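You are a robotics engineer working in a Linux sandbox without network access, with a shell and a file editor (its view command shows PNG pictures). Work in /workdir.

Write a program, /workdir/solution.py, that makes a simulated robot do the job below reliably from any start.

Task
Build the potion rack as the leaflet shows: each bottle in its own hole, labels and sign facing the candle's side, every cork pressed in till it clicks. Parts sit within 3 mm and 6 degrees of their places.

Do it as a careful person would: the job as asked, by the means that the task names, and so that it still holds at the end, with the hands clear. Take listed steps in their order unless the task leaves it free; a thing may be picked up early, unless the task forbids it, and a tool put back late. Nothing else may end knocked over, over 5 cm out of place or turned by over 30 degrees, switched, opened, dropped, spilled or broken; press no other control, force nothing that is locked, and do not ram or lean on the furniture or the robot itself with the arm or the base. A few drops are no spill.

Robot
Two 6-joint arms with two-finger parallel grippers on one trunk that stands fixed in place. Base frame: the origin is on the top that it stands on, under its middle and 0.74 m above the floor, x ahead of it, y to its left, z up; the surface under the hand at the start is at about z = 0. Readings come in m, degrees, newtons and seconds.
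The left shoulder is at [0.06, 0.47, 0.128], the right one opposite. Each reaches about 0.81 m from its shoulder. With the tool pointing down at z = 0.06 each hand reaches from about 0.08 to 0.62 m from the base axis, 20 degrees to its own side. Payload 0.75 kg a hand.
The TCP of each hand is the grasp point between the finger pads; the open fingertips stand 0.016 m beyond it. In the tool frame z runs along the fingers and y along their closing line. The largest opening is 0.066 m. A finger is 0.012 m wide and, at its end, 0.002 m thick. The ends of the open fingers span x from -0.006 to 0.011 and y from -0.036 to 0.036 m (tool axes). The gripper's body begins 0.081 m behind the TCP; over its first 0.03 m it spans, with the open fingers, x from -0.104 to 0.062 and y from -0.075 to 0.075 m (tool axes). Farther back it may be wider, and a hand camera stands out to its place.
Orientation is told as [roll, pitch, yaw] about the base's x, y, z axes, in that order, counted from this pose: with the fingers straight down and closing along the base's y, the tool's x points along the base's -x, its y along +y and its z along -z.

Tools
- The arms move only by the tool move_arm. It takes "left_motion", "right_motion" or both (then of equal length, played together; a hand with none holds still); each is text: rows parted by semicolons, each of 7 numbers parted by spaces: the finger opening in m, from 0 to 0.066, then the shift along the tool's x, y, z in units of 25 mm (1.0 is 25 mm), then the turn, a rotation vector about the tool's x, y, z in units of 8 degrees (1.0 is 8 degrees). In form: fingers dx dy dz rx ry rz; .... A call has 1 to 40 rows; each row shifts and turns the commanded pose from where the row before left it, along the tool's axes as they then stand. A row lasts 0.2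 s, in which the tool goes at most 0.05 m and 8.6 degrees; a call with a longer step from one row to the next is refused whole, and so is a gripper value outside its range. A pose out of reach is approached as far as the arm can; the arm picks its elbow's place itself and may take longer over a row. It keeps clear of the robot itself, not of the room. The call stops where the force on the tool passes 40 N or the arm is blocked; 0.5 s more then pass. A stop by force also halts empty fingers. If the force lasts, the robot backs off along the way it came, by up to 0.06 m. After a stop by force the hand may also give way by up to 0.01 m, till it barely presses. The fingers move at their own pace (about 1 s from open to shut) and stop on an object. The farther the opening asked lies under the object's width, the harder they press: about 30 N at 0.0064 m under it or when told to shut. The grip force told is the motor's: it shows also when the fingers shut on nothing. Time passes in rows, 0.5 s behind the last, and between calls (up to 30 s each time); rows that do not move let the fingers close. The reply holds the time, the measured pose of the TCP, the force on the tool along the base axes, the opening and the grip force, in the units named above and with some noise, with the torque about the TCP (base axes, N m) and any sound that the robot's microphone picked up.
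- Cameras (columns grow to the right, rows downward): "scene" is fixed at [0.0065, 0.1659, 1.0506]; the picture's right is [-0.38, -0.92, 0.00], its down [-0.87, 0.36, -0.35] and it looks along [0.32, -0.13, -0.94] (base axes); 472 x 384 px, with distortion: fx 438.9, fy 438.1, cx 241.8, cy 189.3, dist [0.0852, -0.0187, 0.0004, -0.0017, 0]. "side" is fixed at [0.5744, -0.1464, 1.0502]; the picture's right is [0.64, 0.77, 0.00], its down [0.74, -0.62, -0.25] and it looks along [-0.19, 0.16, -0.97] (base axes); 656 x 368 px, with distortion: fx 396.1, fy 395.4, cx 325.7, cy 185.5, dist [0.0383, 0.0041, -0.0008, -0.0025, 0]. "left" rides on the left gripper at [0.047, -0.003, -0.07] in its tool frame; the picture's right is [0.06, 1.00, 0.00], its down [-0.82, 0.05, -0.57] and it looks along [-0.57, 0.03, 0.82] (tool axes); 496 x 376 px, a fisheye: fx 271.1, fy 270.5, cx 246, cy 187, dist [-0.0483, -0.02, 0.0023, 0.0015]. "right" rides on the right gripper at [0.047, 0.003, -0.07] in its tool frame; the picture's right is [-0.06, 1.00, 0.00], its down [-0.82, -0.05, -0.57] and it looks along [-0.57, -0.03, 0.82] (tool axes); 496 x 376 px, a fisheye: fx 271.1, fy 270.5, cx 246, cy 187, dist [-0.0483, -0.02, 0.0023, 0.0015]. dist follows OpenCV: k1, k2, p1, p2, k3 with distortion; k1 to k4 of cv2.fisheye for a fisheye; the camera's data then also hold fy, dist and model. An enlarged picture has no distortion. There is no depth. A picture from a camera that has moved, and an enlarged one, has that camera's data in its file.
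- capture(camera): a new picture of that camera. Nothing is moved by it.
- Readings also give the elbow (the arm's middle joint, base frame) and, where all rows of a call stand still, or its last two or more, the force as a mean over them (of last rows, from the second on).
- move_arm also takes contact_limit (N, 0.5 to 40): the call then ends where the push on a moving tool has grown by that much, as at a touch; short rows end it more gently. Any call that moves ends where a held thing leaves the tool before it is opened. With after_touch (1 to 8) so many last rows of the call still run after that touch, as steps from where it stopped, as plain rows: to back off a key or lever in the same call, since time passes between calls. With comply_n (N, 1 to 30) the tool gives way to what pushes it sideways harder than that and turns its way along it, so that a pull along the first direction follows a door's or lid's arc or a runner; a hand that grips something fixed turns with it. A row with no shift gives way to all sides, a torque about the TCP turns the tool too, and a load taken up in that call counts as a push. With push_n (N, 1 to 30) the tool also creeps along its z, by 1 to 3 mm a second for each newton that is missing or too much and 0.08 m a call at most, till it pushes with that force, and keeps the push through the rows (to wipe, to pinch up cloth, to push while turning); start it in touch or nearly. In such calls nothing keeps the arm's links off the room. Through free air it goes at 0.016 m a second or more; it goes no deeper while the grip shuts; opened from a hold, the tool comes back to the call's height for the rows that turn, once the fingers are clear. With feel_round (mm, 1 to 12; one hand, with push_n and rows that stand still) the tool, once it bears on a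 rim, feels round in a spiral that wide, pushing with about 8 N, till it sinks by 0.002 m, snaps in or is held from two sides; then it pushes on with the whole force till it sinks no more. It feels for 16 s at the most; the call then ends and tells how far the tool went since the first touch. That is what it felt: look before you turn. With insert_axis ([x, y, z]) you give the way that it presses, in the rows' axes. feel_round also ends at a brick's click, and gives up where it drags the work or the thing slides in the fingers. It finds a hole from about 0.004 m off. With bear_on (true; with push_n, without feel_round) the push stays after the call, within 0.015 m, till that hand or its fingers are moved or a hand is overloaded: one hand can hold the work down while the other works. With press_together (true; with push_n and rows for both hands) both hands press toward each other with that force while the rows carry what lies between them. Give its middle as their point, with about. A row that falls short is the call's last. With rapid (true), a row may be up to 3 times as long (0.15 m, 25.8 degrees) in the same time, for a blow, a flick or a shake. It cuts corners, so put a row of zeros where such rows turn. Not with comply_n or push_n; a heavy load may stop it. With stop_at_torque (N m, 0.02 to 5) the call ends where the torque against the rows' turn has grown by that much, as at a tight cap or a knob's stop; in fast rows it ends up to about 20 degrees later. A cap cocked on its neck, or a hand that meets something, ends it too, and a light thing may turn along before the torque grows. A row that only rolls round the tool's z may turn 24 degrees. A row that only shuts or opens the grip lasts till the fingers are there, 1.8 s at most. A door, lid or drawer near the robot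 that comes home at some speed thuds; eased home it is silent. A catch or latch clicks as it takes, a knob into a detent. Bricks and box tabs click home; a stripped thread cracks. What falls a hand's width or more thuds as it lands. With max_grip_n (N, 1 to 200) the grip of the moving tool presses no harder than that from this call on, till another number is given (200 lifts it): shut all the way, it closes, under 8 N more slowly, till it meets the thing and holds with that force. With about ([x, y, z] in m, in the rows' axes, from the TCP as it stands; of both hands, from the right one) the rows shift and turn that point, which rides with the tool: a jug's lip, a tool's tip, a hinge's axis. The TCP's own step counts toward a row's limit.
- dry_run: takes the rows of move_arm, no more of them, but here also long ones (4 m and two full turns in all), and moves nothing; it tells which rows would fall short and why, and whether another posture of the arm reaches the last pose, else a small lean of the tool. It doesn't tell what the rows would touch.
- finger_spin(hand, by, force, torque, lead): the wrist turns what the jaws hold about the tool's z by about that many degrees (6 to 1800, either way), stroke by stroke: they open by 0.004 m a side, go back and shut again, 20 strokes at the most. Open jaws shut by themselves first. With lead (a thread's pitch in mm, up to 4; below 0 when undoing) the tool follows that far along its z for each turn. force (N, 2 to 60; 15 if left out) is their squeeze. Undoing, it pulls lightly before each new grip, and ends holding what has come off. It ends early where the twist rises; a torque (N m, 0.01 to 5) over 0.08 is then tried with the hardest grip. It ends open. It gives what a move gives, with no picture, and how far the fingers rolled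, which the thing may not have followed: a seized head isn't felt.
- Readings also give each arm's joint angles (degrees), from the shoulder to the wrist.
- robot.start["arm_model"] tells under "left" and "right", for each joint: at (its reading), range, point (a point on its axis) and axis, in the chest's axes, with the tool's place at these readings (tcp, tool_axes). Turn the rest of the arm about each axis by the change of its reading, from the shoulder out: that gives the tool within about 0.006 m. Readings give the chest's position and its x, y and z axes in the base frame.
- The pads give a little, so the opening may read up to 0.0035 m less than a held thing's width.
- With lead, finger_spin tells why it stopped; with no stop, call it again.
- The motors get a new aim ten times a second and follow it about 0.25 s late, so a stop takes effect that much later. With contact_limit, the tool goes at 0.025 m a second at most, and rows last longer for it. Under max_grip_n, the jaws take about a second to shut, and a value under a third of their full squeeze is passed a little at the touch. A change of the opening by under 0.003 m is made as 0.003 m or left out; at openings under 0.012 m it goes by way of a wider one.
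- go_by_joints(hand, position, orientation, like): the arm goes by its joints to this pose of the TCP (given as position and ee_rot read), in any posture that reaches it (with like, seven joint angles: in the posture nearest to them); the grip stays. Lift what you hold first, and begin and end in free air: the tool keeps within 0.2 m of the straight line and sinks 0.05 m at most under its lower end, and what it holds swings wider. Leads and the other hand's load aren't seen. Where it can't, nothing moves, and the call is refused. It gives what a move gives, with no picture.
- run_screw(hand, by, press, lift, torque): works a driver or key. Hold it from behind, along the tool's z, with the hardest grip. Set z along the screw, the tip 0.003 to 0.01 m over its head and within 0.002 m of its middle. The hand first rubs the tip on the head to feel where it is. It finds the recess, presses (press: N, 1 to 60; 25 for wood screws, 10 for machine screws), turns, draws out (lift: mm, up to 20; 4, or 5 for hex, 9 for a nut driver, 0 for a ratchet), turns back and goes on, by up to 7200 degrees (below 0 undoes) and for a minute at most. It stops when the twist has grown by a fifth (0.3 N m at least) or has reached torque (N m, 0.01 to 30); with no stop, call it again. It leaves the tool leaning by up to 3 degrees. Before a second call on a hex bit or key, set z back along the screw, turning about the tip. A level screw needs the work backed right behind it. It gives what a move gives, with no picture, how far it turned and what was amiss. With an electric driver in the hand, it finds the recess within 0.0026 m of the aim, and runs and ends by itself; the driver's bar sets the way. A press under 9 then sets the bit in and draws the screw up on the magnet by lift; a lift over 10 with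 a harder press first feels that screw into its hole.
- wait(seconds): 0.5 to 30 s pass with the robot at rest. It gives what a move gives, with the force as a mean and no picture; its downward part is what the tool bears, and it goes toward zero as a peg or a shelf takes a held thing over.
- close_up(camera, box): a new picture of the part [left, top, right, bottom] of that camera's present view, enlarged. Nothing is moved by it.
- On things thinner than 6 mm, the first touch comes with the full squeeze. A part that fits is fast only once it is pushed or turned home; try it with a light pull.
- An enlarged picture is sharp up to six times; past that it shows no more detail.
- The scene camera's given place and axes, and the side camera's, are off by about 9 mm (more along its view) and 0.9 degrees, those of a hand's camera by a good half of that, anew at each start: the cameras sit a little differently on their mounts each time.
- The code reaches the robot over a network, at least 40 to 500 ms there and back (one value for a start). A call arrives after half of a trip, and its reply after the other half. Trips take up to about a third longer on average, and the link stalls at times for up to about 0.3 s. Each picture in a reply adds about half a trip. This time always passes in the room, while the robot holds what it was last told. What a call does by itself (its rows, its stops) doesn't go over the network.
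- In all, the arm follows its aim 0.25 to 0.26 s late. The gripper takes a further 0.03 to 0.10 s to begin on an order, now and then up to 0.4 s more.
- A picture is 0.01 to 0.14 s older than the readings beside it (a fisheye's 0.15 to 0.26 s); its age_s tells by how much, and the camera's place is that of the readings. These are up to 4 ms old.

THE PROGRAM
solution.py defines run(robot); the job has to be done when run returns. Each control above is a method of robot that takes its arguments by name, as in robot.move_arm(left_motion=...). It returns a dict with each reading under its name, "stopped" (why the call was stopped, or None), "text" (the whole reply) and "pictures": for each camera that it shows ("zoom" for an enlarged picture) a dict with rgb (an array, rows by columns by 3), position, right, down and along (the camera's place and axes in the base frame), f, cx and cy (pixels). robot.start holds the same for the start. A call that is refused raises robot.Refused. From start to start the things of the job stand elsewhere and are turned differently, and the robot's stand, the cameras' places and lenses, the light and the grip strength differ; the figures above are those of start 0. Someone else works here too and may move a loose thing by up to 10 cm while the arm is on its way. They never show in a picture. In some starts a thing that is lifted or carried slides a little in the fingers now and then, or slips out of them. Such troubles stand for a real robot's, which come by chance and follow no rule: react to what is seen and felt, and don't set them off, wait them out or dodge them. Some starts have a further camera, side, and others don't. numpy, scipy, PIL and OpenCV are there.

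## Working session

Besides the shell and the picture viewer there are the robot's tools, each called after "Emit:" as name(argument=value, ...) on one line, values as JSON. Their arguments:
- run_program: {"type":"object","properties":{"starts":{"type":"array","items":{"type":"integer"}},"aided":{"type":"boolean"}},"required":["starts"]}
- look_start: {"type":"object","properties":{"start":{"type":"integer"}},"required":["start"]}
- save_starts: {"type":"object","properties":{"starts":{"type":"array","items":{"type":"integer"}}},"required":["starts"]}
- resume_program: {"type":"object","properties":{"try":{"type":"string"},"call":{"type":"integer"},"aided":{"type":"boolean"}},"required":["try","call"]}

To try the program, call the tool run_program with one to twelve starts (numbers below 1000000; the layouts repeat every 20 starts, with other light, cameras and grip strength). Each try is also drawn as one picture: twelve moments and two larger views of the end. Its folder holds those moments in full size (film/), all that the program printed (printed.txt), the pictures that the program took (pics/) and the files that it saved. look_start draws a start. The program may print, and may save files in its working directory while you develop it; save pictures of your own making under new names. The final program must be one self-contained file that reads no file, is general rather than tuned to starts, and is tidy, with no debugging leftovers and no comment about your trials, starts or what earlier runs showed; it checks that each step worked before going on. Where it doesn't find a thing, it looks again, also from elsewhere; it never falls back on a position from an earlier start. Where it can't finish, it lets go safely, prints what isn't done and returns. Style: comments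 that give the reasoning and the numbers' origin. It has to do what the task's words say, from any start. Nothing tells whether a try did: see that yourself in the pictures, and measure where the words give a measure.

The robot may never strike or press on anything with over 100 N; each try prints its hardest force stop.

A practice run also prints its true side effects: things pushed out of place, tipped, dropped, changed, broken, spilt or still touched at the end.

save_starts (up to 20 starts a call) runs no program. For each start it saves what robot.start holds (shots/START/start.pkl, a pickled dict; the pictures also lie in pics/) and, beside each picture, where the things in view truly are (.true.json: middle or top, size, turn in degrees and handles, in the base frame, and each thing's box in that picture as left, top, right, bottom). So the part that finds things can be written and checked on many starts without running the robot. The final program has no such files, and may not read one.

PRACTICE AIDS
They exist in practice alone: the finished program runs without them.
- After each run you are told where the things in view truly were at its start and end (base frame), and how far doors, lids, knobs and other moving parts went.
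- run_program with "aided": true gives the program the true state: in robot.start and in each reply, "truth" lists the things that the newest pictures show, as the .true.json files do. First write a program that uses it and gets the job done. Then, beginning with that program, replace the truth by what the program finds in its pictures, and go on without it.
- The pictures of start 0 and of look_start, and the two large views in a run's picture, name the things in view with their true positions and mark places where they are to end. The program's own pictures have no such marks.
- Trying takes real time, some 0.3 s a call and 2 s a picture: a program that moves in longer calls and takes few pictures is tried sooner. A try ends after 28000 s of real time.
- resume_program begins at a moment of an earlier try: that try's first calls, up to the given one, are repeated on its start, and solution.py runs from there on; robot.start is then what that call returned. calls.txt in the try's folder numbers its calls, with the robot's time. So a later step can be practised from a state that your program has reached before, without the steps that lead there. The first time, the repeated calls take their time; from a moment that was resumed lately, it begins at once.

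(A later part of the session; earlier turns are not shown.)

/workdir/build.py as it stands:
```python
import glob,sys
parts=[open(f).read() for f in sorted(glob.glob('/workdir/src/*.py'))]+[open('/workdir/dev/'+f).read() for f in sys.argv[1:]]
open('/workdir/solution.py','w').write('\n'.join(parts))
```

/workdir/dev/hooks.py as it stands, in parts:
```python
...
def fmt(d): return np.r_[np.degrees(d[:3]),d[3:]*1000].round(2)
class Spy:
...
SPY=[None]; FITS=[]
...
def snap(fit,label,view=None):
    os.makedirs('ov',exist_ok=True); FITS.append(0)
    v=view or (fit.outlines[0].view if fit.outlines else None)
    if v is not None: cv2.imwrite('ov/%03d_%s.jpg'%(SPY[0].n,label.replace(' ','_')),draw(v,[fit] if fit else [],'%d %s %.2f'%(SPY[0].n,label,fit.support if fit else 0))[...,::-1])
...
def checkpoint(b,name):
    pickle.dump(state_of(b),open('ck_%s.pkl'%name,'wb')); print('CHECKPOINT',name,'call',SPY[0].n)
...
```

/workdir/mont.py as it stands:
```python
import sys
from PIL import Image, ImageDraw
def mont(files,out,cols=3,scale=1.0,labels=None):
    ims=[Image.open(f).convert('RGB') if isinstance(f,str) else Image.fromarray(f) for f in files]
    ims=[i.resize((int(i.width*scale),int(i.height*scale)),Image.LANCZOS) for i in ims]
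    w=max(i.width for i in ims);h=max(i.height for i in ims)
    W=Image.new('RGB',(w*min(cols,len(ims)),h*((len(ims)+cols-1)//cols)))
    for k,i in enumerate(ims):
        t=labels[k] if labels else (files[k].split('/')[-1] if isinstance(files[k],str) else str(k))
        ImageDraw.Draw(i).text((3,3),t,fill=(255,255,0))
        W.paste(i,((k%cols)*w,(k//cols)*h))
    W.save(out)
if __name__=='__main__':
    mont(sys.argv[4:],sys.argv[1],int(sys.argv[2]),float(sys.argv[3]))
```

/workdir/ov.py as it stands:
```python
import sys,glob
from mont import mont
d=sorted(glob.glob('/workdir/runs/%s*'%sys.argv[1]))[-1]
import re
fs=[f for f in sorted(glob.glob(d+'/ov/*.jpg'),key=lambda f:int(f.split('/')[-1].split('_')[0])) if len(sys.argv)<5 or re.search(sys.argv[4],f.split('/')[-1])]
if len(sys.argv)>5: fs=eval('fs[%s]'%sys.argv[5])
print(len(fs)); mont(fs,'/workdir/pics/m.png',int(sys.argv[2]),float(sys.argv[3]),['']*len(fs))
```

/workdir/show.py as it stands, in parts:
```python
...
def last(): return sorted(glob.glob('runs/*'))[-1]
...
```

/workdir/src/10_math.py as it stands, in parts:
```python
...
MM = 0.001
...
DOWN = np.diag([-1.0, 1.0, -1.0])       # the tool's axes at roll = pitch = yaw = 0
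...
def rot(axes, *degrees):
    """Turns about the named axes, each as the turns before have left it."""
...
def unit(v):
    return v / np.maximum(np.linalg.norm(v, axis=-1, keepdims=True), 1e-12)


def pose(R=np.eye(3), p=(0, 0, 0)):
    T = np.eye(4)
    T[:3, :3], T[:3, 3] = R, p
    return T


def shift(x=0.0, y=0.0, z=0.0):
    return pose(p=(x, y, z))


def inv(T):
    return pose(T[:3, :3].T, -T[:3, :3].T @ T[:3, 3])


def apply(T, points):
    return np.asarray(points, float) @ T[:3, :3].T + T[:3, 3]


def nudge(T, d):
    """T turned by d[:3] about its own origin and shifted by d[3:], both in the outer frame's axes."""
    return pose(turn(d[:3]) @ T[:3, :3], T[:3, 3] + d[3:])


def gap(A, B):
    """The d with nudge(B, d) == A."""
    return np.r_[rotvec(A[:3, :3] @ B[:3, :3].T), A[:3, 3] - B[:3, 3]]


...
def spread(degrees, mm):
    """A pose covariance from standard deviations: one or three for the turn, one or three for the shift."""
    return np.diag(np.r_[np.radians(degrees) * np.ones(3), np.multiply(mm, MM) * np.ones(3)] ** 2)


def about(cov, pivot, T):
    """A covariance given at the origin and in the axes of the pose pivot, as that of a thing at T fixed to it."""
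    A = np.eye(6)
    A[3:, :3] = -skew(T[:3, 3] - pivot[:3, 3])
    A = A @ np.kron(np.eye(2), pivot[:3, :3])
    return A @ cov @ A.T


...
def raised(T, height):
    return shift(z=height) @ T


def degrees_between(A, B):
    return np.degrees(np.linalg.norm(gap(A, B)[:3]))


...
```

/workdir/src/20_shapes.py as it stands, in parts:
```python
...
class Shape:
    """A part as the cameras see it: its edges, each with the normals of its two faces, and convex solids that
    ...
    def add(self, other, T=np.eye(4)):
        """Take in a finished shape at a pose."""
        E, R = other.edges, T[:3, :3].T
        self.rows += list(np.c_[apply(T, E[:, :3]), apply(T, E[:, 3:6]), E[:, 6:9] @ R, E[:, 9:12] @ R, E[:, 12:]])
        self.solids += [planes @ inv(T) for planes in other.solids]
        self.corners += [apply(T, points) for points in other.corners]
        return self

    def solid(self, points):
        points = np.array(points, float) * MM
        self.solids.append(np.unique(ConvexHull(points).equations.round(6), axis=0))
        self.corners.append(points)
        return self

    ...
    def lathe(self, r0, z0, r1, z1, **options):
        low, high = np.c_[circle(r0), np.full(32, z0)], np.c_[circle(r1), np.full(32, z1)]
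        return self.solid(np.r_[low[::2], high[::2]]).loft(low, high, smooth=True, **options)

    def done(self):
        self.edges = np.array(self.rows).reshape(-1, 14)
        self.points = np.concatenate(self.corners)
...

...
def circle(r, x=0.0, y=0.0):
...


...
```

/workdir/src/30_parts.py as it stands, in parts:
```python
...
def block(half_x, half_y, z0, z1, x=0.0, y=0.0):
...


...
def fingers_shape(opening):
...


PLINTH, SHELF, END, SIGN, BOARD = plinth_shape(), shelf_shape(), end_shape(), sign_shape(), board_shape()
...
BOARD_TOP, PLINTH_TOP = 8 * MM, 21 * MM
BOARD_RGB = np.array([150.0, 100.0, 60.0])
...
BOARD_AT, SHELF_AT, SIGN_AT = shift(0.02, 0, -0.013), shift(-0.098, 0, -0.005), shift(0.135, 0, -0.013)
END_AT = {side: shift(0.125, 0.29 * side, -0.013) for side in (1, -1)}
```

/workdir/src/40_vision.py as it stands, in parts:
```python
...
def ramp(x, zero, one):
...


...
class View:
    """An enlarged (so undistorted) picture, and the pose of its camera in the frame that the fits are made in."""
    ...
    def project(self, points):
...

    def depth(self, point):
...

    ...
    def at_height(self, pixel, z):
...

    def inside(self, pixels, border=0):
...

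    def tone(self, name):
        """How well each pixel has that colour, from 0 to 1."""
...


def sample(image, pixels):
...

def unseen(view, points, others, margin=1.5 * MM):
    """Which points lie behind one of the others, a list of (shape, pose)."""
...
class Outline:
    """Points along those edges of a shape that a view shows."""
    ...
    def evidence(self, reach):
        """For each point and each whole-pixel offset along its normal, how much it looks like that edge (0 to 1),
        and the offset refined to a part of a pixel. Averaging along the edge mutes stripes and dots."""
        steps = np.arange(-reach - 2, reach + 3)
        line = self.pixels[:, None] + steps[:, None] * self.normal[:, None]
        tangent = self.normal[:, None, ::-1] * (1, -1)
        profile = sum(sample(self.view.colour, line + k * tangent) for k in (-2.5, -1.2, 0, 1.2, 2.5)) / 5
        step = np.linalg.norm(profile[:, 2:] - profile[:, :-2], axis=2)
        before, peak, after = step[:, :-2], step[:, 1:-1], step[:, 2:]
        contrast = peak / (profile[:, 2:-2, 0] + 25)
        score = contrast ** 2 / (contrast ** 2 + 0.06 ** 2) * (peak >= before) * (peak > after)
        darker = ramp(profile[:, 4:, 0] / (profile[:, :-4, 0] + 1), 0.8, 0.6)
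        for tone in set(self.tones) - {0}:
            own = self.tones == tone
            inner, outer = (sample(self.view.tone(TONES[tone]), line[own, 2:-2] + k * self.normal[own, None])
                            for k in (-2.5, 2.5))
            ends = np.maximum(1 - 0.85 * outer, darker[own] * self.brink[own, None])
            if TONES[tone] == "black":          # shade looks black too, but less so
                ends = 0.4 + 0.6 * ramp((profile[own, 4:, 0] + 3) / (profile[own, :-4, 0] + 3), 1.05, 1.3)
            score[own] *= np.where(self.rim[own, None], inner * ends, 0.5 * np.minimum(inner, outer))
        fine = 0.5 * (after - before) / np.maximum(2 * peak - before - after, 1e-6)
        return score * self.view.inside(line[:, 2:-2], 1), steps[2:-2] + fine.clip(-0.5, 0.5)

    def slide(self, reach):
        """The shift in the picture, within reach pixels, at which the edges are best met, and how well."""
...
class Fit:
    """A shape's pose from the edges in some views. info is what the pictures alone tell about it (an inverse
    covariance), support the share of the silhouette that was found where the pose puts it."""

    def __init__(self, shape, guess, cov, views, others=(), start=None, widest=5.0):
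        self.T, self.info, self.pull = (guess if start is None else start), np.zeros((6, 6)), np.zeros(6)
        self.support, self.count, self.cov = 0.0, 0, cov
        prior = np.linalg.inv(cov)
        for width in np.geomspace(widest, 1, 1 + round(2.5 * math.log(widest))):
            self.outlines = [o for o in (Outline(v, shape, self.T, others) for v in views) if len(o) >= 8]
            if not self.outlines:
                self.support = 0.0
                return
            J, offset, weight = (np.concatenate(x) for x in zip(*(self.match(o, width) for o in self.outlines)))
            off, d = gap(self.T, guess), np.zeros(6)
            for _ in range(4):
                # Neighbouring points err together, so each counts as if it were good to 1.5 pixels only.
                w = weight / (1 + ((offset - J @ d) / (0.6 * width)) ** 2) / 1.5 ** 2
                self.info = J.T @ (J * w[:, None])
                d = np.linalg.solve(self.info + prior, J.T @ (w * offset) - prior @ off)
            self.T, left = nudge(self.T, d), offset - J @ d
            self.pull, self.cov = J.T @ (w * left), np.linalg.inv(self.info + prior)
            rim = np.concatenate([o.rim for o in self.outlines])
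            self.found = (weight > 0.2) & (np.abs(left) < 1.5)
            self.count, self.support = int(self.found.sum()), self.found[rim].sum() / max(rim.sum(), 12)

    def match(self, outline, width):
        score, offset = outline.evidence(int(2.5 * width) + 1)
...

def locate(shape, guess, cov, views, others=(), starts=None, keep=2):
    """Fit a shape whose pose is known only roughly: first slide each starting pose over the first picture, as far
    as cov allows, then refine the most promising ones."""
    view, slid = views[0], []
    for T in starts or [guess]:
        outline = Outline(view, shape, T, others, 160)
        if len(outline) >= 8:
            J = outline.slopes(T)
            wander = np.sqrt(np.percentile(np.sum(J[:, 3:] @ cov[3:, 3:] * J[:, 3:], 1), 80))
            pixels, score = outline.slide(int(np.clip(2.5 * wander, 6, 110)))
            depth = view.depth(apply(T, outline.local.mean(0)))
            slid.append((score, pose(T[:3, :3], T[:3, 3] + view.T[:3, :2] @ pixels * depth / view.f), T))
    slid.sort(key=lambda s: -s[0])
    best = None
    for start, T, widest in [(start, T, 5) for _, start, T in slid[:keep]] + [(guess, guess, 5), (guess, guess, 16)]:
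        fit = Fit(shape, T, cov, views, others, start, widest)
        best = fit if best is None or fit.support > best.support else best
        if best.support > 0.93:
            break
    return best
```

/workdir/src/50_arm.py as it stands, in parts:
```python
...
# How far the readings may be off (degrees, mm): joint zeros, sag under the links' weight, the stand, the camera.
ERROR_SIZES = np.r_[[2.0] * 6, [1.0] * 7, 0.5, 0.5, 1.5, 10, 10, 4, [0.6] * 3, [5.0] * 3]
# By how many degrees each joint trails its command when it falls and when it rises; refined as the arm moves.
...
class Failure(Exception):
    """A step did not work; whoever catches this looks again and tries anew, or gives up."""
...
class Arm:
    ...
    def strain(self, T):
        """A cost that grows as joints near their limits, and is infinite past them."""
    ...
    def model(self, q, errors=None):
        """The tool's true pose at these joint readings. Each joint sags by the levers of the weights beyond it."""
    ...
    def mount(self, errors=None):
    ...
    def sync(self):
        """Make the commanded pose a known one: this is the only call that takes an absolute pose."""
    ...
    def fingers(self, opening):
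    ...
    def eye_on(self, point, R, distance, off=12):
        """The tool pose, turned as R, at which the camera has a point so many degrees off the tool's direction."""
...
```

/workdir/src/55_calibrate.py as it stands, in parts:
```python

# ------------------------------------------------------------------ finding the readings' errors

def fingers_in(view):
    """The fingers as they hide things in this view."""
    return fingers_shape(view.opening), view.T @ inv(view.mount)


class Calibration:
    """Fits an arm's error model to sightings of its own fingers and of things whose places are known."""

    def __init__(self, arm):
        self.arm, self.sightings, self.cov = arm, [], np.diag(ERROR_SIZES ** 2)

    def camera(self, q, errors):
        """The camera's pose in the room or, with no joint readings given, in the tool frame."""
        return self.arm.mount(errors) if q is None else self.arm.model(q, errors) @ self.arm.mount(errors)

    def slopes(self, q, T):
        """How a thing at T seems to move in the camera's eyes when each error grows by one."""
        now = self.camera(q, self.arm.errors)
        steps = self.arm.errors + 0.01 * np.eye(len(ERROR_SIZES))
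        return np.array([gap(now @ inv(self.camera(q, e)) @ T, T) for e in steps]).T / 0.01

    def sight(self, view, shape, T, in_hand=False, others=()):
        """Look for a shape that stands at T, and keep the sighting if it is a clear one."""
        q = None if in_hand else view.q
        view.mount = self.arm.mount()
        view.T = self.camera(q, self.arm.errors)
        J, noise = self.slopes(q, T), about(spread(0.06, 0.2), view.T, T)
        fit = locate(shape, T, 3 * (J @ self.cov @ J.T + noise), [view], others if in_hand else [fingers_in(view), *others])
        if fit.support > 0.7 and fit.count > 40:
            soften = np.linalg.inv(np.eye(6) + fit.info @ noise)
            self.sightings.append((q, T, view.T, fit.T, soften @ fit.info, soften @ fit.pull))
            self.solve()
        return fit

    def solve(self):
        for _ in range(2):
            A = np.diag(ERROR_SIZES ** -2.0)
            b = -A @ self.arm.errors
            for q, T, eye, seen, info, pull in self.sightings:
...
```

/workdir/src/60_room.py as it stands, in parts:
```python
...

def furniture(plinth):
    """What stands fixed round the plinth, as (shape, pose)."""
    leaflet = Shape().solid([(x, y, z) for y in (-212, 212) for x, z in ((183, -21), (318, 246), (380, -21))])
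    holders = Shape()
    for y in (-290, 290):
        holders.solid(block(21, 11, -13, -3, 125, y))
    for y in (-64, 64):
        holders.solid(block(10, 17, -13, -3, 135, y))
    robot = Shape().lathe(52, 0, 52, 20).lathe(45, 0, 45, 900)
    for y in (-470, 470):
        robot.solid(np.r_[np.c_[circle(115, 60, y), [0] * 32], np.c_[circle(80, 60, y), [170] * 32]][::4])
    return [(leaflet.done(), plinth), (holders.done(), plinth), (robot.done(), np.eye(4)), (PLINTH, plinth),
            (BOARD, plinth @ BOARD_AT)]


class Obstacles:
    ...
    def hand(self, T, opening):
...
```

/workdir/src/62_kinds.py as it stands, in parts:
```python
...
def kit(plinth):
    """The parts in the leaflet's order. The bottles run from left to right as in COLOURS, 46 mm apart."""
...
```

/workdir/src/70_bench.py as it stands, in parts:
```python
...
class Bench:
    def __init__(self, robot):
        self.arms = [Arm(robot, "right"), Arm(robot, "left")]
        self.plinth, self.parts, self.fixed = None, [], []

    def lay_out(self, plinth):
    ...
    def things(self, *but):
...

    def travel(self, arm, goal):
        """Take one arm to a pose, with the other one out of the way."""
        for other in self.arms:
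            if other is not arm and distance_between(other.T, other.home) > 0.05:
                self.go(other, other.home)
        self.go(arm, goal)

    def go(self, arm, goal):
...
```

View /workdir/pics/m.png

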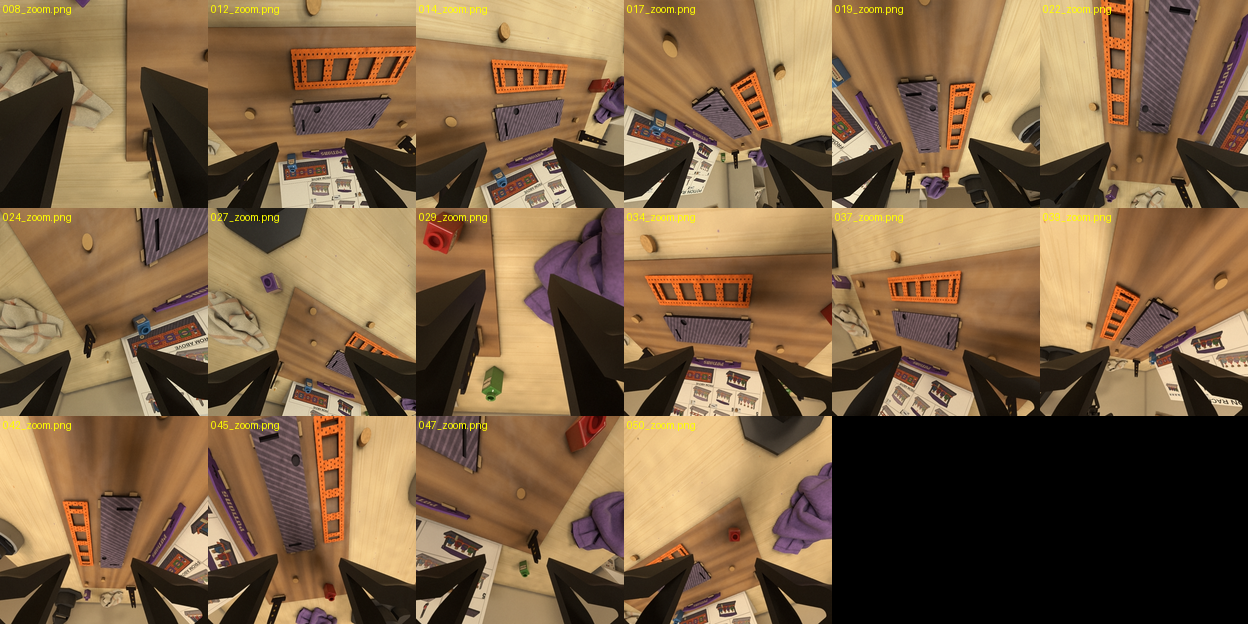

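```bash
cd /workdir && python - <<'EOF'
import json,glob,numpy as np
for s in range(20):
    th={}
    for f in glob.glob(f'shots/{s}/pics/*.true.json'):
        for t in json.load(open(f))['things']: th[t['name']]=t
    P=np.array([t for t in th.values() if 'plinth' in t['name']][0]['centre'])
    import pickle; d=pickle.load(open(f'shots/{s}/start.pkl','rb'))
    print(s,[(t['name'][:9],(np.array(t['centre'])-P*[1,1,0]).round(3).tolist(),t.get('size')) for t in th.values() if 'shirt' in t['name'] or 'napkin' in t['name']], d['left_position'],d['right_position'])
print(set(th))
EOF
```

```text
0 [] [0.3289, 0.1326, 0.2208] [0.3244, -0.1425, 0.2208]
1 [('purple t-', [-0.002, 0.494, 0.032], None)] [0.3671, 0.2615, 0.2478] [0.2732, -0.0979, 0.2676]
2 [] [0.4141, 0.3116, 0.2206] [0.3486, -0.0633, 0.2184]
3 [('purple t-', [-0.002, 0.494, 0.032], None)] [0.3533, 0.2245, 0.221] [0.2812, -0.0699, 0.2567]
4 [] [0.3325, 0.1223, 0.22] [0.3236, -0.1443, 0.2433]
5 [] [0.3237, 0.1444, 0.2204] [0.3118, -0.169, 0.2535]
6 [] [0.3104, 0.1717, 0.2856] [0.2859, -0.0493, 0.2677]
7 [] [0.3225, 0.147, 0.2208] [0.2804, -0.0748, 0.2677]
8 [] [0.2973, 0.1932, 0.2802] [0.3524, -0.0369, 0.2186]
9 [] [0.3192, 0.154, 0.221] [0.3315, -0.1251, 0.2199]
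10 [] [0.3314, 0.1255, 0.22] [0.3373, -0.109, 0.2446]
11 [] [0.3138, 0.1651, 0.2457] [0.344, -0.0833, 0.2198]
12 [('cotton na', [0.019, -0.473, 0.023], None), ('purple t-', [-0.002, 0.495, 0.031], None)] [0.3661, 0.2027, 0.2208] [0.3961, -0.4703, 0.2166]
13 [] [0.324, 0.1442, 0.2505] [0.2633, -0.1215, 0.2786]
14 [] [0.3746, 0.1875, 0.2207] [0.281, -0.0698, 0.2652]
15 [] [0.2788, 0.2189, 0.3214] [0.2893, -0.0266, 0.219]
16 [] [0.3286, 0.1323, 0.2201] [0.3255, -0.1422, 0.2593]
17 [] [0.3304, 0.1267, 0.2201] [0.3197, -0.1532, 0.2207]
18 [] [0.3136, 0.1658, 0.2879] [0.2842, -0.0588, 0.2754]
19 [] [0.336, 0.1115, 0.2192] [0.3191, -0.1541, 0.2206]
{'potion leaflet', 'potion rack plinth', 'cork stopper', 'holed shelf', 'potion project board', 'potions sign', 'resin candle', 'potion bottle', 'rack end'}
```

```bash
cd /workdir && cat > dev/ed.py <<'EOF'
def sub(f,a,b,n=1):
    f='/workdir/'+f; s=open(f).read(); assert a in s,(f,a[:80]); open(f,'w').write(s.replace(a,b) if n==0 else s.replace(a,b,n))
def cut(f,a,b,new):
    """replace from marker a up to (not including) marker b (None = end)"""
    f='/workdir/'+f; s=open(f).read(); i=s.index(a); j=len(s) if b is None else s.index(b,i+1); open(f,'w').write(s[:i]+new+s[j:])
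EOF
cd dev && python - <<'EOF'
from ed import *
sub('src/40_vision.py','''                ends = 0.4 + 0.6 * ramp((profile[own, 4:, 0] + 3) / (profile[own, :-4, 0] + 3), 1.05, 1.3)
''','''                ends = 0.4 + 0.6 * ramp((profile[own, 4:, 0] + 3) / (profile[own, :-4, 0] + 3), 1.05, 1.3)
                ends *= 1 - 0.35 * outer
''')
sub('src/40_vision.py','''    covariance), support the share of the silhouette that was found where the pose puts it."""''','''    covariance), support the share of the silhouette that was found where the pose puts it, and score the same
    weighed by how clearly and how closely."""''')
sub('src/40_vision.py','self.support, self.count, self.cov = 0.0, 0, cov','self.support, self.score, self.count, self.cov = 0.0, 0.0, 0, cov')
sub('src/40_vision.py','''                self.support = 0.0
''','''                self.support = self.score = 0.0
''')
sub('src/40_vision.py','''self.found[rim].sum() / max(rim.sum(), 12)
''','''self.found[rim].sum() / max(rim.sum(), 12)
            self.score = np.sum((np.sqrt(weight) * np.exp(-left ** 2 / 3))[rim]) / max(rim.sum(), 12)
''')
cut('src/40_vision.py','def locate(',None,'''def locate(shape, guess, cov, views, others=(), starts=None, keep=3):
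    """Fit a shape whose pose is known only roughly: first slide each starting pose over the first picture and
    along the line of sight, as far as cov allows, then refine the most promising ones."""
    view, slid = views[0], []
    for T in starts or [guess]:
        outline = Outline(view, shape, T, others, 160)
        if len(outline) < 8:
            continue
        J, middle = outline.slopes(T), apply(T, outline.local.mean(0))
        reach = int(np.clip(2.5 * np.sqrt(np.percentile(np.sum(J[:, 3:] @ cov[3:, 3:] * J[:, 3:], 1), 80)), 6, 110))
        ray = unit(middle - view.T[:3, 3])
        deep = 2 * math.sqrt(ray @ cov[3:, 3:] @ ray)
        steps = min(3, int(deep * np.percentile(np.abs(J[:, 3:] @ ray), 80) / 4))      # of about 4 pixels
        for k in range(-steps, steps + 1):
            moved = shift(*ray * deep * k / (steps + 0.3)) @ T
            pixels, score = (Outline(view, shape, moved, others, 160) or outline).slide(reach)
            slid.append((score, shift(*view.T[:3, :2] @ pixels * view.depth(middle) / view.f) @ moved, T))
    slid.sort(key=lambda s: -s[0])
    best = None
    for start, T, widest in [(start, T, 4) for _, start, T in slid[:keep]] + [(guess, guess, 5), (guess, guess, 16)]:
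        fit = Fit(shape, T, cov, views, others, start, widest)
        best = fit if best is None or fit.score > best.score else best
        if best.support > 0.95:
            break
    return best
''')
sub('src/50_arm.py','[0.6] * 3, [5.0] * 3]','[0.6] * 3, 5, 5, 7]')
open('/workdir/src/55_calibrate.py','w').write('''
# ------------------------------------------------------------------ finding the readings' errors

def fingers_in(view):
    """The fingers as they hide things in this view."""
    return fingers_shape(view.opening), view.T @ inv(view.mount)


class Calibration:
    """Fits both arms' error models, and the kit's x, y and yaw, to sightings of the fingers and of the kit."""

    def __init__(self, arms, rough):
        self.arms, self.rough, self.sightings = arms, rough, []
        self.sizes = np.r_[ERROR_SIZES, ERROR_SIZES, 25, 25, 4]
        self.x, self.cov = np.zeros(len(self.sizes)), np.diag(self.sizes ** 2)

    def plinth(self, x):
        return nudge(self.rough, np.r_[0, 0, math.radians(x[-1]), x[-3:-1] * MM, 0])

    def own(self, arm):
        return np.arange(len(ERROR_SIZES)) + len(ERROR_SIZES) * self.arms.index(arm)

    def expected(self, arm, q, x):
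        """The kit's pose in the camera's frame or, with no joint readings given, that of the fingers."""
        errors = x[self.own(arm)]
        return inv(arm.mount(errors)) @ (np.eye(4) if q is None else inv(arm.model(q, errors)) @ self.plinth(x))

    def slopes(self, arm, q, eye):
        """How the thing seems to move, in front of a camera at eye, when each unknown grows by one."""
        J, now = np.zeros((6, len(self.x))), eye @ self.expected(arm, q, self.x)
        for i in [*self.own(arm), -3, -2, -1]:
            J[:, i] = gap(eye @ self.expected(arm, q, self.x + 0.01 * np.eye(len(self.x))[i]), now) / 0.01
        return J

    def sight(self, arm, view, shape, q, others=(), start=None, least=0.7):
        """Look for the kit or the fingers in a view, and keep the sighting if it is a clear one."""
        T, J = view.T @ self.expected(arm, q, self.x), self.slopes(arm, q, view.T)
        noise = about(spread(0.06, 0.2), view.T, T)
        fit = locate(shape, T, 3 * (J @ self.cov @ J.T + noise), [view], others, None if start is None else [start])
        snap(fit, 'cal')
        print('   cal', arm.side, q is None, round(fit.support, 2), fit.count, fmt(gap(fit.T, T)))
        if fit.support < least or fit.count < 40:
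            return False
        soften = np.linalg.inv(np.eye(6) + fit.info @ noise)
        self.sightings.append((arm, q, view.T, fit.T, soften @ fit.info, soften @ fit.pull))
        self.solve()
        return True

    def solve(self):
        for _ in range(2):
            A = np.diag(self.sizes ** -2.0)
            b = -A @ self.x
            for arm, q, eye, seen, info, pull in self.sightings:
                off = gap(eye @ self.expected(arm, q, self.x), seen)
                J, weight = self.slopes(arm, q, eye), 1 / math.sqrt(1 + off @ info @ off / 30)
                A += weight * J.T @ info @ J
                b += weight * J.T @ (pull - info @ off)
            self.cov = np.linalg.inv(A)
            self.x = self.x + self.cov @ b
        for arm in self.arms:
            arm.errors = self.x[self.own(arm)]
''')
sub('src/60_room.py','''    robot = Shape().lathe(52, 0, 52, 20).lathe(45, 0, 45, 900)
    for y in (-470, 470):
        robot.solid(np.r_[np.c_[circle(115, 60, y), [0] * 32], np.c_[circle(80, 60, y), [170] * 32]][::4])
    return [(leaflet.done(), plinth), (holders.done(), plinth), (robot.done(), np.eye(4)), (PLINTH, plinth),
            (BOARD, plinth @ BOARD_AT)]
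''','''    for y in (-46, 46):
        holders.solid(block(30, 4, -13, -5, -98, y))
    return [(leaflet.done(), plinth), (holders.done(), plinth), (PLINTH, plinth), (BOARD, plinth @ BOARD_AT), STANDS]
''')
sub('src/60_room.py','''def furniture(plinth):''','''def stands_shape():
    """The robot's post and the feet of its arms."""
    s = Shape().lathe(52, 0, 52, 20).lathe(45, 0, 45, 900)
    for y in (-470, 470):
        s.solid(np.r_[np.c_[circle(115, 60, y), [0] * 32], np.c_[circle(80, 60, y), [170] * 32]][::4])
    return s.done()


STANDS = stands_shape(), np.eye(4)


def furniture(plinth):''')
sub('src/70_bench.py','self.plinth, self.parts, self.fixed = None, [], []','self.plinth, self.parts, self.fixed = None, [], [STANDS]')
open('/workdir/src/71_start.py','w').write('''
# ------------------------------------------------------------------ finding the kit and calibrating on it

KIT = (Shape().add(PLINTH).add(SHELF, SHELF_AT).add(BOARD, BOARD_AT).add(SIGN, SIGN_AT).add(END, END_AT[1])
       .add(END, END_AT[-1]).done())
# Looks at the kit for the left arm (the right one mirrors them), spread over the postures that the job needs: the
# point looked at (from the plinth, m), the tool's yaw, pitch and roll (degrees), and the distance (m).
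CALIBRATION_LOOKS = (
    (-0.035, 0.06, 0, -20, -10, 0.26), (-0.035, 0.06, 0, 0, -30, 0.28), (-0.035, 0.06, -60, -40, 0, 0.3),
    (-0.035, 0.06, -90, -20, 0, 0.28), (-0.035, 0.06, 80, 5, 0, 0.28), (-0.04, 0.0, 0, 10, 0, 0.2),
    (-0.04, 0.0, -150, -10, 10, 0.2), (0.09, 0.22, 20, -10, 0, 0.26), (0.09, 0.22, -130, -25, 0, 0.26),
    (-0.07, 0.17, -60, -25, 0, 0.25), (-0.06, 0.1, 130, -10, -15, 0.24))


def kit_in(view):
    """The plinth's pose as told by the orange shelf that lies before it, or None."""
    mask = cv2.morphologyEx(np.uint8(view.tone("orange") > 0.4), cv2.MORPH_CLOSE, np.ones((5, 5)))
    best = 0.06, None
    for contour in cv2.findContours(mask, cv2.RETR_EXTERNAL, cv2.CHAIN_APPROX_SIMPLE)[0]:
        (x, y), sides, angle = cv2.minAreaRect(np.float32(view.at_height(contour[:, 0], 0.02)[:, :2]))
        misfit = np.abs(np.sort(sides) - (0.054, 0.216)).sum()
        if misfit < best[0] and view.inside(contour, 2).all():
            yaw = (angle + 90 * (sides[0] > sides[1]) + 90) % 180 - 90
            best = misfit, pose(rot("z", yaw), (x, y, PLINTH_TOP + SHELF_AT[2, 3])) @ inv(SHELF_AT)
    return best[1]


def balance(arm, view, colours):
    """Set a camera's white balance by pixels that are mostly of the board."""
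    colours = colours[(colours[:, 0] > colours[:, 1]) & (colours[:, 1] > colours[:, 2]) & (colours[:, 0] > 50)]
    if len(colours) > 100:
        arm.white = view.white * np.median(colours, axis=0) / BOARD_RGB
    balanced = View(view.picture, view.T, arm.white)
    view.__dict__.update(balanced.__dict__)


def look_pose(arm, plinth, x, y, yaw, pitch, roll, distance):
    R = plinth[:3, :3] @ rot("zyx", arm.sign * yaw, pitch, arm.sign * roll) @ DOWN
    return arm.eye_on(apply(plinth, (x, arm.sign * y, 0)), R, distance, 8)


def find_kit(bench, arm):
    """A wide view with the kit in it, and the plinth's pose there."""
    for x, y in ((0, 0), (0, -0.07), (0, 0.09), (0.07, 0), (-0.07, 0)):
        near = shift(0.31, -0.02, PLINTH_TOP) if bench.plinth is None else bench.plinth
        bench.travel(arm, look_pose(arm, shift(x, y) @ near, -0.05, 0.02, 0, -10, -12, 0.29))
        view = arm.look()
        balance(arm, view, view.rgb[:250].reshape(-1, 3))
        seen = kit_in(view)
        if seen is not None:
            grid = np.array(list(itertools.product(np.linspace(-0.13, 0.1, 24), np.linspace(-0.28, 0.28, 40), [-0.013])))
            pixels = view.project(apply(seen, grid))
            balance(arm, view, sample(view.rgb, pixels[view.inside(pixels)]))
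            return view, seen
    raise Failure("the kit is not to be seen")


def calibrate(bench):
    """The readings are off by millimetres and degrees, so each arm first learns its errors from its own camera."""
    calibration = None
    for arm in bench.arms:
        view, seen = find_kit(bench, arm)
        calibration = calibration or Calibration(bench.arms, seen)
        bench.lay_out(calibration.plinth(calibration.x))
        good = [calibration.sight(arm, view, KIT, view.q, [fingers_in(view)], seen)]
        openings = [0.066, 0.03]
        for look in CALIBRATION_LOOKS:
            bench.lay_out(calibration.plinth(calibration.x))
            T = look_pose(arm, bench.plinth, *look)
            if math.isinf(arm.strain(T)) or bench.obstacles(None).hand(raised(T, -0.06), 0.066) < 0:
                print('   skip', look)
                continue
            bench.travel(arm, T)
            if openings:
                arm.fingers(openings[0])
                view = arm.look(arm.T[:3, 3], 0.045)
                view.T = view.mount
                if calibration.sight(arm, view, fingers_shape(arm.opening), None, least=0.9):
                    openings.pop(0)
                arm.fingers(0.066)
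            view = arm.look()
            start = None if sum(good) > 3 else kit_in(view)
            good.append(calibration.sight(arm, view, KIT, view.q, [fingers_in(view), bench.fixed[0]], start))
        if sum(good) < 5 or 0.066 in openings:
            raise Failure(f"the {arm.side} camera gives too few clear views of the kit")
    bench.lay_out(calibration.plinth(calibration.x))
    return calibration
''')
sub('src/70_bench.py','''    def travel(self, arm, goal):''','''    def vantages(self, point, distance, slants, *but):
        """Tool poses from which a hand's camera has a free sight of a point between its open fingers, slanting by
        so many degrees from the vertical, as (cost, arm, pose, direction of sight), the cheapest first."""
        options, obstacles = [], self.obstacles(None)
        for arm, yaw, slant in itertools.product(self.arms, range(0, 360, 30), slants):
            T = arm.eye_on(point, rot("zy", yaw, 30 - slant) @ DOWN, distance, 30)
            view = collections.namedtuple("Eye", "T")(T @ arm.mount())
            cost = arm.strain(T) + 2 * np.linalg.norm(T[:2, 3] - arm.shoulder[:2])
            if cost < 4 and arm.held is None and not unseen(view, point[None], self.fixed[:1] + self.things(*but), 0.01)[0]:
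                if min(obstacles.hand(T, 0.066), obstacles.hand(raised(T, -0.04), 0.066)) > 0.012:
                    options.append((cost, arm, T, unit(point - view.T[:3, 3])))
        return sorted(options, key=lambda option: option[0])

    def travel(self, arm, goal):''')
EOF
cat > e9.py <<'EOF'
def run(robot):
    SPY[0]=robot=Spy(robot); b=Bench(robot); tr=robot.start['truth']; t0=time.time()
    for a in b.arms: a.sync(); b.go(a,a.home)
    C=calibrate(b); c=[t for t in tr if 'plinth' in t['name']][0]['centre']; P=shift(c[0],c[1],.021)
    print('P err',fmt(gap(b.plinth,P)),'t',time.time()-t0)
    for a in b.arms: print(a.errors.round(1),a.white)
    print('res',[round(float((lambda off:off@info@off)(gap(eye@C.expected(arm,q,C.x),seen))),1) for arm,q,eye,seen,info,pull in C.sightings])
    checkpoint(b,'cal'); out=dict(P=b.plinth,truth=tr,M=b.plinth@inv(P),tiles=[],zooms=[]); loose={}
    for t in tr:
        if t['name'] in('potion bottle','resin candle','cork stopper'): loose[tuple(t['centre'])]=t
    def pk(a,v): return (v.picture,v.T,v.white,v.scale,v.opening,v.mount,a.side)
    for y in (-.11,-.32,.11,.32):
        for x in (-.18,0,.17):
            p=apply(b.plinth,(x,y,0)); o=b.vantages(p,.36,(15,25))
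            o=sorted(o,key=lambda o:o[0]+degrees_between(o[2],o[1].T)/180+9*(o[1].sign*y<0))
            _,a,T,_=o[0]; b.travel(a,T); v=a.look([p],.13); out['tiles'].append((p,pk(a,v)))
            for t in SPY[0].last.get('truth') or []:
                if t['name'] in('potion bottle','resin candle','cork stopper'): loose[tuple(t['centre'])]=t
            for k,t in loose.items():
                q=apply(out['M'],k)
                if np.all(np.abs(q-p)[:2]<.115): out['zooms'].append((t,pk(a,a.look([q],.05))))
    out['loose']=list(loose.values()); pickle.dump(out,open('survey.pkl','wb')); print(len(loose),time.time()-t0)
EOF
cd .. && python build.py hooks.py e9.py
```

```text
(no output)
```

Emit:
run_program(starts=[0], aided=true)

```text
start 0: the program crashed; ended at 30 s after 16 calls; force stops 0; side effects: none; picture: runs/032_start0/film.png
truly, at the start (base frame, m): rack end middle [0.46, 0.275, 0.069], turned -90.0 degrees; rack end middle [0.46, -0.305, 0.069], turned -90.0 degrees; holed shelf middle [0.237, -0.015, 0.018], turned -90.0 degrees; potion bottle middle [0.574, 0.299, 0.033], turned -45.0 degrees; potion bottle middle [0.211, -0.394, 0.033], turned -139.0 degrees; potion bottle middle [0.264, 0.26, 0.041], turned 153.0 degrees; potion bottle middle [0.486, -0.163, 0.041], turned -86.0 degrees; potions sign middle [0.47, -0.015, 0.027], turned -90.0 degrees; resin candle middle [0.563, -0.291, 0.03], turned 22.0 degrees; cork stopper middle [0.171, -0.088, 0.01], turned 13.0 degrees; cork stopper middle [0.219, -0.275, 0.018], turned 14.0 degrees; cork stopper middle [0.374, 0.2, 0.018], turned 121.0 degrees; cork stopper middle [0.305, -0.228, 0.018], turned 58.0 degrees; potion rack plinth middle [0.335, -0.015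, 0.015], turned -90.0 degrees; potion project board middle [0.355, -0.015, 0.008], turned -90.0 degrees; potion leaflet middle [0.616, -0.015, 0.133], turned -90.0 degrees
truly, at the end (base frame, m): rack end middle [0.46, 0.275, 0.069], turned -90.0 degrees; rack end middle [0.46, -0.305, 0.069], turned -90.0 degrees; holed shelf middle [0.237, -0.015, 0.018], turned -90.0 degrees; potion bottle middle [0.574, 0.299, 0.033], turned -45.0 degrees; potion bottle middle [0.211, -0.394, 0.033], turned -139.0 degrees; potion bottle middle [0.264, 0.26, 0.041], turned 153.0 degrees; potion bottle middle [0.486, -0.163, 0.041], turned -86.0 degrees; potions sign middle [0.47, -0.015, 0.027], turned -90.0 degrees; resin candle middle [0.563, -0.291, 0.03], turned 22.0 degrees; cork stopper middle [0.171, -0.088, 0.01], turned 13.0 degrees; cork stopper middle [0.219, -0.275, 0.018], turned 14.0 degrees; cork stopper middle [0.374, 0.2, 0.018], turned 121.0 degrees; cork stopper middle [0.305, -0.228, 0.018], turned 58.0 degrees; purple t-shirt middle [0.333, 0.479, 0.032], its own corners (two of the hem, then the upper outer ends) [[0.254, 0.475, 0.001], [0.326, 0.483, 0.001], [0.382, 0.381, 0.001], [0.278, 0.556, 0.001]], the middle of its top edge [0.417, 0.457, 0.005], 20% lying open; potion leaflet middle [0.616, -0.015, 0.133], turned -90.0 degrees; cotton napkin middle [0.354, -0.488, 0.023], its own corners [[0.36, -0.498, 0.001], [0.314, -0.585, 0.001], [0.379, -0.514, 0.001], [0.401, -0.366, 0.001]], 21% lying open
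   cal right False 0.3 46 [-3.12 -2.77 -3.82  7.16  4.35 10.94]
   skip (-0.035, 0.06, 0, -20, -10, 0.26)
   skip (-0.035, 0.06, 0, 0, -30, 0.28)
   cal right True 1.0 181 [-0.29 -0.16 -0.02  0.2   0.98 -0.72]
   cal right False 0.25 15 [ -5.95 -11.9   17.53 -55.43 511.79 119.88]
   skip (-0.035, 0.06, -90, -20, 0, 0.28)
   skip (-0.035, 0.06, 80, 5, 0, 0.28)
   skip (-0.04, 0.0, 0, 10, 0, 0.2)
   skip (-0.04, 0.0, -150, -10, 10, 0.2)
   skip (0.09, 0.22, 20, -10, 0, 0.26)
   skip (0.09, 0.22, -130, -25, 0, 0.26)
   cal right True 0.92 238 [ 0.07 -0.07  0.04 -0.13  0.06  0.24]
   cal right False 0.25 11 [ -1.18  -4.67   8.58 -43.77 708.3   50.16]
   skip (-0.06, 0.1, 130, -10, -15, 0.24)
Traceback (most recent call last):
  File "solution.py", line 1451, in run
    C=calibrate(b); c=[t for t in tr if 'plinth' in t['name']][0]['centre']; P=shift(c[0],c[1],.021)
  File "solution.py", line 1148, in calibrate
    raise Failure(f"the {arm.side} camera gives too few clear views of the kit")
<run_path>.Failure: the right camera gives too few clear views of the kit
```

```bash
cd /workdir && cat runs/032*/printed.txt | cut -c1-220; python ov.py 032 7 0.37
```

```text
   cal right False 0.3 46 [-3.12 -2.77 -3.82  7.16  4.35 10.94]
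   skip (-0.035, 0.06, 0, -20, -10, 0.26)
   skip (-0.035, 0.06, 0, 0, -30, 0.28)
   cal right True 1.0 181 [-0.29 -0.16 -0.02  0.2   0.98 -0.72]
   cal right False 0.25 15 [ -5.95 -11.9   17.53 -55.43 511.79 119.88]
   skip (-0.035, 0.06, -90, -20, 0, 0.28)
   skip (-0.035, 0.06, 80, 5, 0, 0.28)
   skip (-0.04, 0.0, 0, 10, 0, 0.2)
   skip (-0.04, 0.0, -150, -10, 10, 0.2)
   skip (0.09, 0.22, 20, -10, 0, 0.26)
   skip (0.09, 0.22, -130, -25, 0, 0.26)
   cal right True 0.92 238 [ 0.07 -0.07  0.04 -0.13  0.06  0.24]
   cal right False 0.25 11 [ -1.18  -4.67   8.58 -43.77 708.3   50.16]
   skip (-0.06, 0.1, 130, -10, -15, 0.24)
Traceback (most recent call last):
  File "solution.py", line 1451, in run
    C=calibrate(b); c=[t for t in tr if 'plinth' in t['name']][0]['centre']; P=shift(c[0],c[1],.021)
  File "solution.py", line 1148, in calibrate
    raise Failure(f"the {arm.side} camera gives too few clear views of the kit")
<run_path>.Failure: the right camera gives too few clear views of the kit
5
```

View /workdir/pics/m.png

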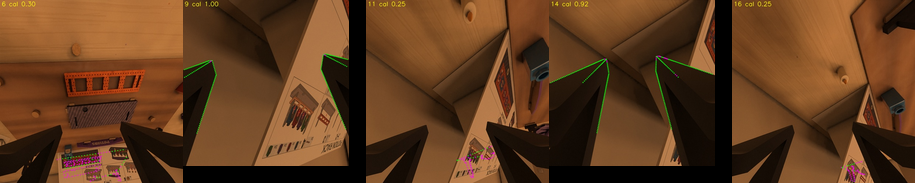

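```bash
cd /workdir/dev && python - <<'EOF'
from ed import *
cut('src/71_start.py','def balance(','def look_pose','')
cut('src/71_start.py','        view = arm.look()\n        balance','    raise Failure("the kit is not','''        arm.white = np.ones(3)
        view = arm.look()
        red, green, blue = np.log(view.rgb[:250] + 4).T         # mostly wood: see tone_map
        arm.white[0] = math.exp(np.median(red - green + 0.3 * (blue - green)) - 0.2)
        seen = kit_in(View(view.picture, view.T, arm.white))
        if seen is not None:
            grid = np.array(list(itertools.product(np.linspace(-0.13, 0.1, 24), np.linspace(-0.28, 0.28, 40), [-0.013])))
            pixels = view.project(apply(seen, grid))
            colours = sample(view.rgb, pixels[view.inside(pixels)])
            arm.white = np.median(colours[colours[:, 0] > 1.4 * colours[:, 2]], axis=0) / BOARD_RGB
            return arm.look(), seen
''')
EOF
cd .. && python build.py hooks.py e9.py
```

```text
(no output)
```

Emit:
run_program(starts=[0], aided=true)

```text
start 0: the program crashed; ended at 202 s after 81 calls; force stops 0; side effects: none; picture: runs/033_start0/film.png
truly, at the start (base frame, m): rack end middle [0.46, 0.275, 0.069], turned -90.0 degrees; rack end middle [0.46, -0.305, 0.069], turned -90.0 degrees; holed shelf middle [0.237, -0.015, 0.018], turned -90.0 degrees; potion bottle middle [0.574, 0.299, 0.033], turned -45.0 degrees; potion bottle middle [0.211, -0.394, 0.033], turned -139.0 degrees; potion bottle middle [0.264, 0.26, 0.041], turned 153.0 degrees; potion bottle middle [0.486, -0.163, 0.041], turned -86.0 degrees; potions sign middle [0.47, -0.015, 0.027], turned -90.0 degrees; resin candle middle [0.563, -0.291, 0.03], turned 22.0 degrees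; cork stopper middle [0.171, -0.088, 0.01], turned 13.0 degrees; cork stopper middle [0.219, -0.275, 0.018], turned 14.0 degrees; cork stopper middle [0.374, 0.2, 0.018], turned 121.0 degrees; cork stopper middle [0.305, -0.228, 0.018], turned 58.0 degrees; potion rack plinth middle [0.335, -0.015, 0.015], turned -90.0 degrees; potion project board middle [0.355, -0.015, 0.008], turned -90.0 degrees; potion leaflet middle [0.616, -0.015, 0.133], turned -90.0 degrees
truly, at the end (base frame, m): rack end middle [0.46, 0.275, 0.069], turned -90.0 degrees; rack end middle [0.46, -0.305, 0.069], turned -90.0 degrees; holed shelf middle [0.237, -0.015, 0.018], turned -90.0 degrees; potion bottle middle [0.574, 0.299, 0.033], turned -45.0 degrees; potion bottle middle [0.211, -0.394, 0.033], turned -139.0 degrees; potion bottle middle [0.264, 0.26, 0.041], turned 153.0 degrees; potion bottle middle [0.486, -0.163, 0.041], turned -86.0 degrees; potions sign middle [0.47, -0.015, 0.027], turned -90.0 degrees; resin candle middle [0.563, -0.291, 0.03], turned 22.0 degrees; cork stopper middle [0.171, -0.088, 0.01], turned 13.0 degrees; cork stopper middle [0.219, -0.275, 0.018], turned 14.0 degrees; cork stopper middle [0.374, 0.2, 0.018], turned 121.0 degrees; cork stopper middle [0.305, -0.228, 0.018], turned 58.0 degrees; purple t-shirt middle [0.333, 0.479, 0.032], its own corners (two of the hem, then the upper outer ends) [[0.254, 0.475, 0.001], [0.326, 0.483, 0.001], [0.382, 0.381, 0.001], [0.278, 0.556, 0.001]], the middle of its top edge [0.417, 0.457, 0.005], 20% lying open; cotton napkin middle [0.354, -0.488, 0.023], its own corners [[0.36, -0.498, 0.001], [0.314, -0.585, 0.001], [0.379, -0.514, 0.001], [0.401, -0.366, 0.001]], 21% lying open; potion rack plinth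 middle [0.335, -0.015, 0.015], turned -90.0 degrees
.99 185 [ 0.05  0.15 -0.01 -0.44  0.13  0.2 ]
   cal right False 0.78 225 [ 0.04 -0.06  0.08 -0.13  0.24  0.68]
   cal right False 0.89 194 [ 0.04 -0.02 -0.03  0.12  0.43  0.02]
   cal right False 0.94 348 [ 0.09 -0.02  0.05 -0.91  0.02  0.67]
   cal left False 0.94 336 [ 0.16  0.07  2.89 12.6  -1.27 -5.54]
   cal left True 1.0 205 [ 0.23  0.23  0.54 -1.8  -0.39  7.56]
   cal left False 0.77 321 [-0.63 -0.08 -0.37  2.36 -1.83  2.04]
   cal left True 0.99 249 [ 0.09 -0.    0.1  -0.11  0.    0.21]
   cal left False 0.86 318 [ 0.36 -0.01 -0.04  1.42  1.55 -2.57]
   cal left False 0.86 252 [ 0.08  0.12 -0.   -1.27 -0.37  1.13]
   cal left False 0.87 302 [-0.03 -0.01  0.03 -0.3  -0.92 -0.21]
   cal left False 0.93 430 [-0.27 -0.15  0.09 -0.41  0.78  0.12]
   skip (-0.04, 0.0, 0, 10, 0, 0.2)
   cal left False 0.84 340 [-0.05 -0.18  0.11 -1.31 -0.68 -0.28]
   cal left False 0.99 155 [-0.2   0.04  0.06  0.28 -1.34  0.5 ]
   cal left False 0.86 245 [ 0.15 -0.29 -0.08 -0.38 -0.61 -0.34]
   cal left False 0.88 194 [ 0.09  0.06  0.04 -0.1  -0.07 -0.9 ]
   cal left False 0.95 335 [ 0.06 -0.19 -0.07 -0.24  0.67 -0.33]
P err [ 0.    0.   -0.31 -4.56 -0.73  0.  ] t 87.83866858482361
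[-0.4 -0.5  0.5 -0.1  2.  -0.8  0.   0.3  0.3 -0.1  0.2 -0.  -0.2  0.1 -0.2 -0.2  1.6  2.8  0.7  0.   0.2 -0.1 -0.  -1.   0.4] [0.961 1.03  1.052]
[ 0.1 -0.1  0.3 -1.4 -0.3  3.9 -0.   0.   0.4  0.1  0.4  0.1 -0.4 -0.3 -0.3  0.1 -0.7  0.9 -0.8 -0.2 -0.1 -0.4  2.9  0.7 -8.2] [1.02  1.029 1.019]
res [4.8, 5.5, 3.1, 3.0, 0.6, 3.1, 1.0, 1.2, 1.4, 1.8, 0.8, 0.9, 0.9, 3.5, 11.8, 12.0, 5.6, 7.4, 3.3, 1.9, 1.9, 2.9, 3.0, 1.0, 1.4, 0.9, 1.5]
CHECKPOINT cal call 70
   [81] STOP stopped in row 24 (right hand): the arm was blocked (upper arm on something outside); the commanded pose is now the measured one
Traceback (most recent call last):
  File "solution.py", line 1457, in run
    _,a,T,_=o[0]; b.travel(a,T); v=a.look([p],.13); out['tiles'].append((p,pk(a,v)))
                  ~~~~~~~~^^^^^
  File "solution.py", line 1057, in travel
    self.go(arm, goal)
    ~~~~~~~^^^^^^^^^^^
  File "solution.py", line 1062, in go
    raise Failure(stopped)
<run_path>.Failure: stopped in row 24 (right hand): the arm was blocked (upper arm on something outside); the commanded pose is now the measured one
```

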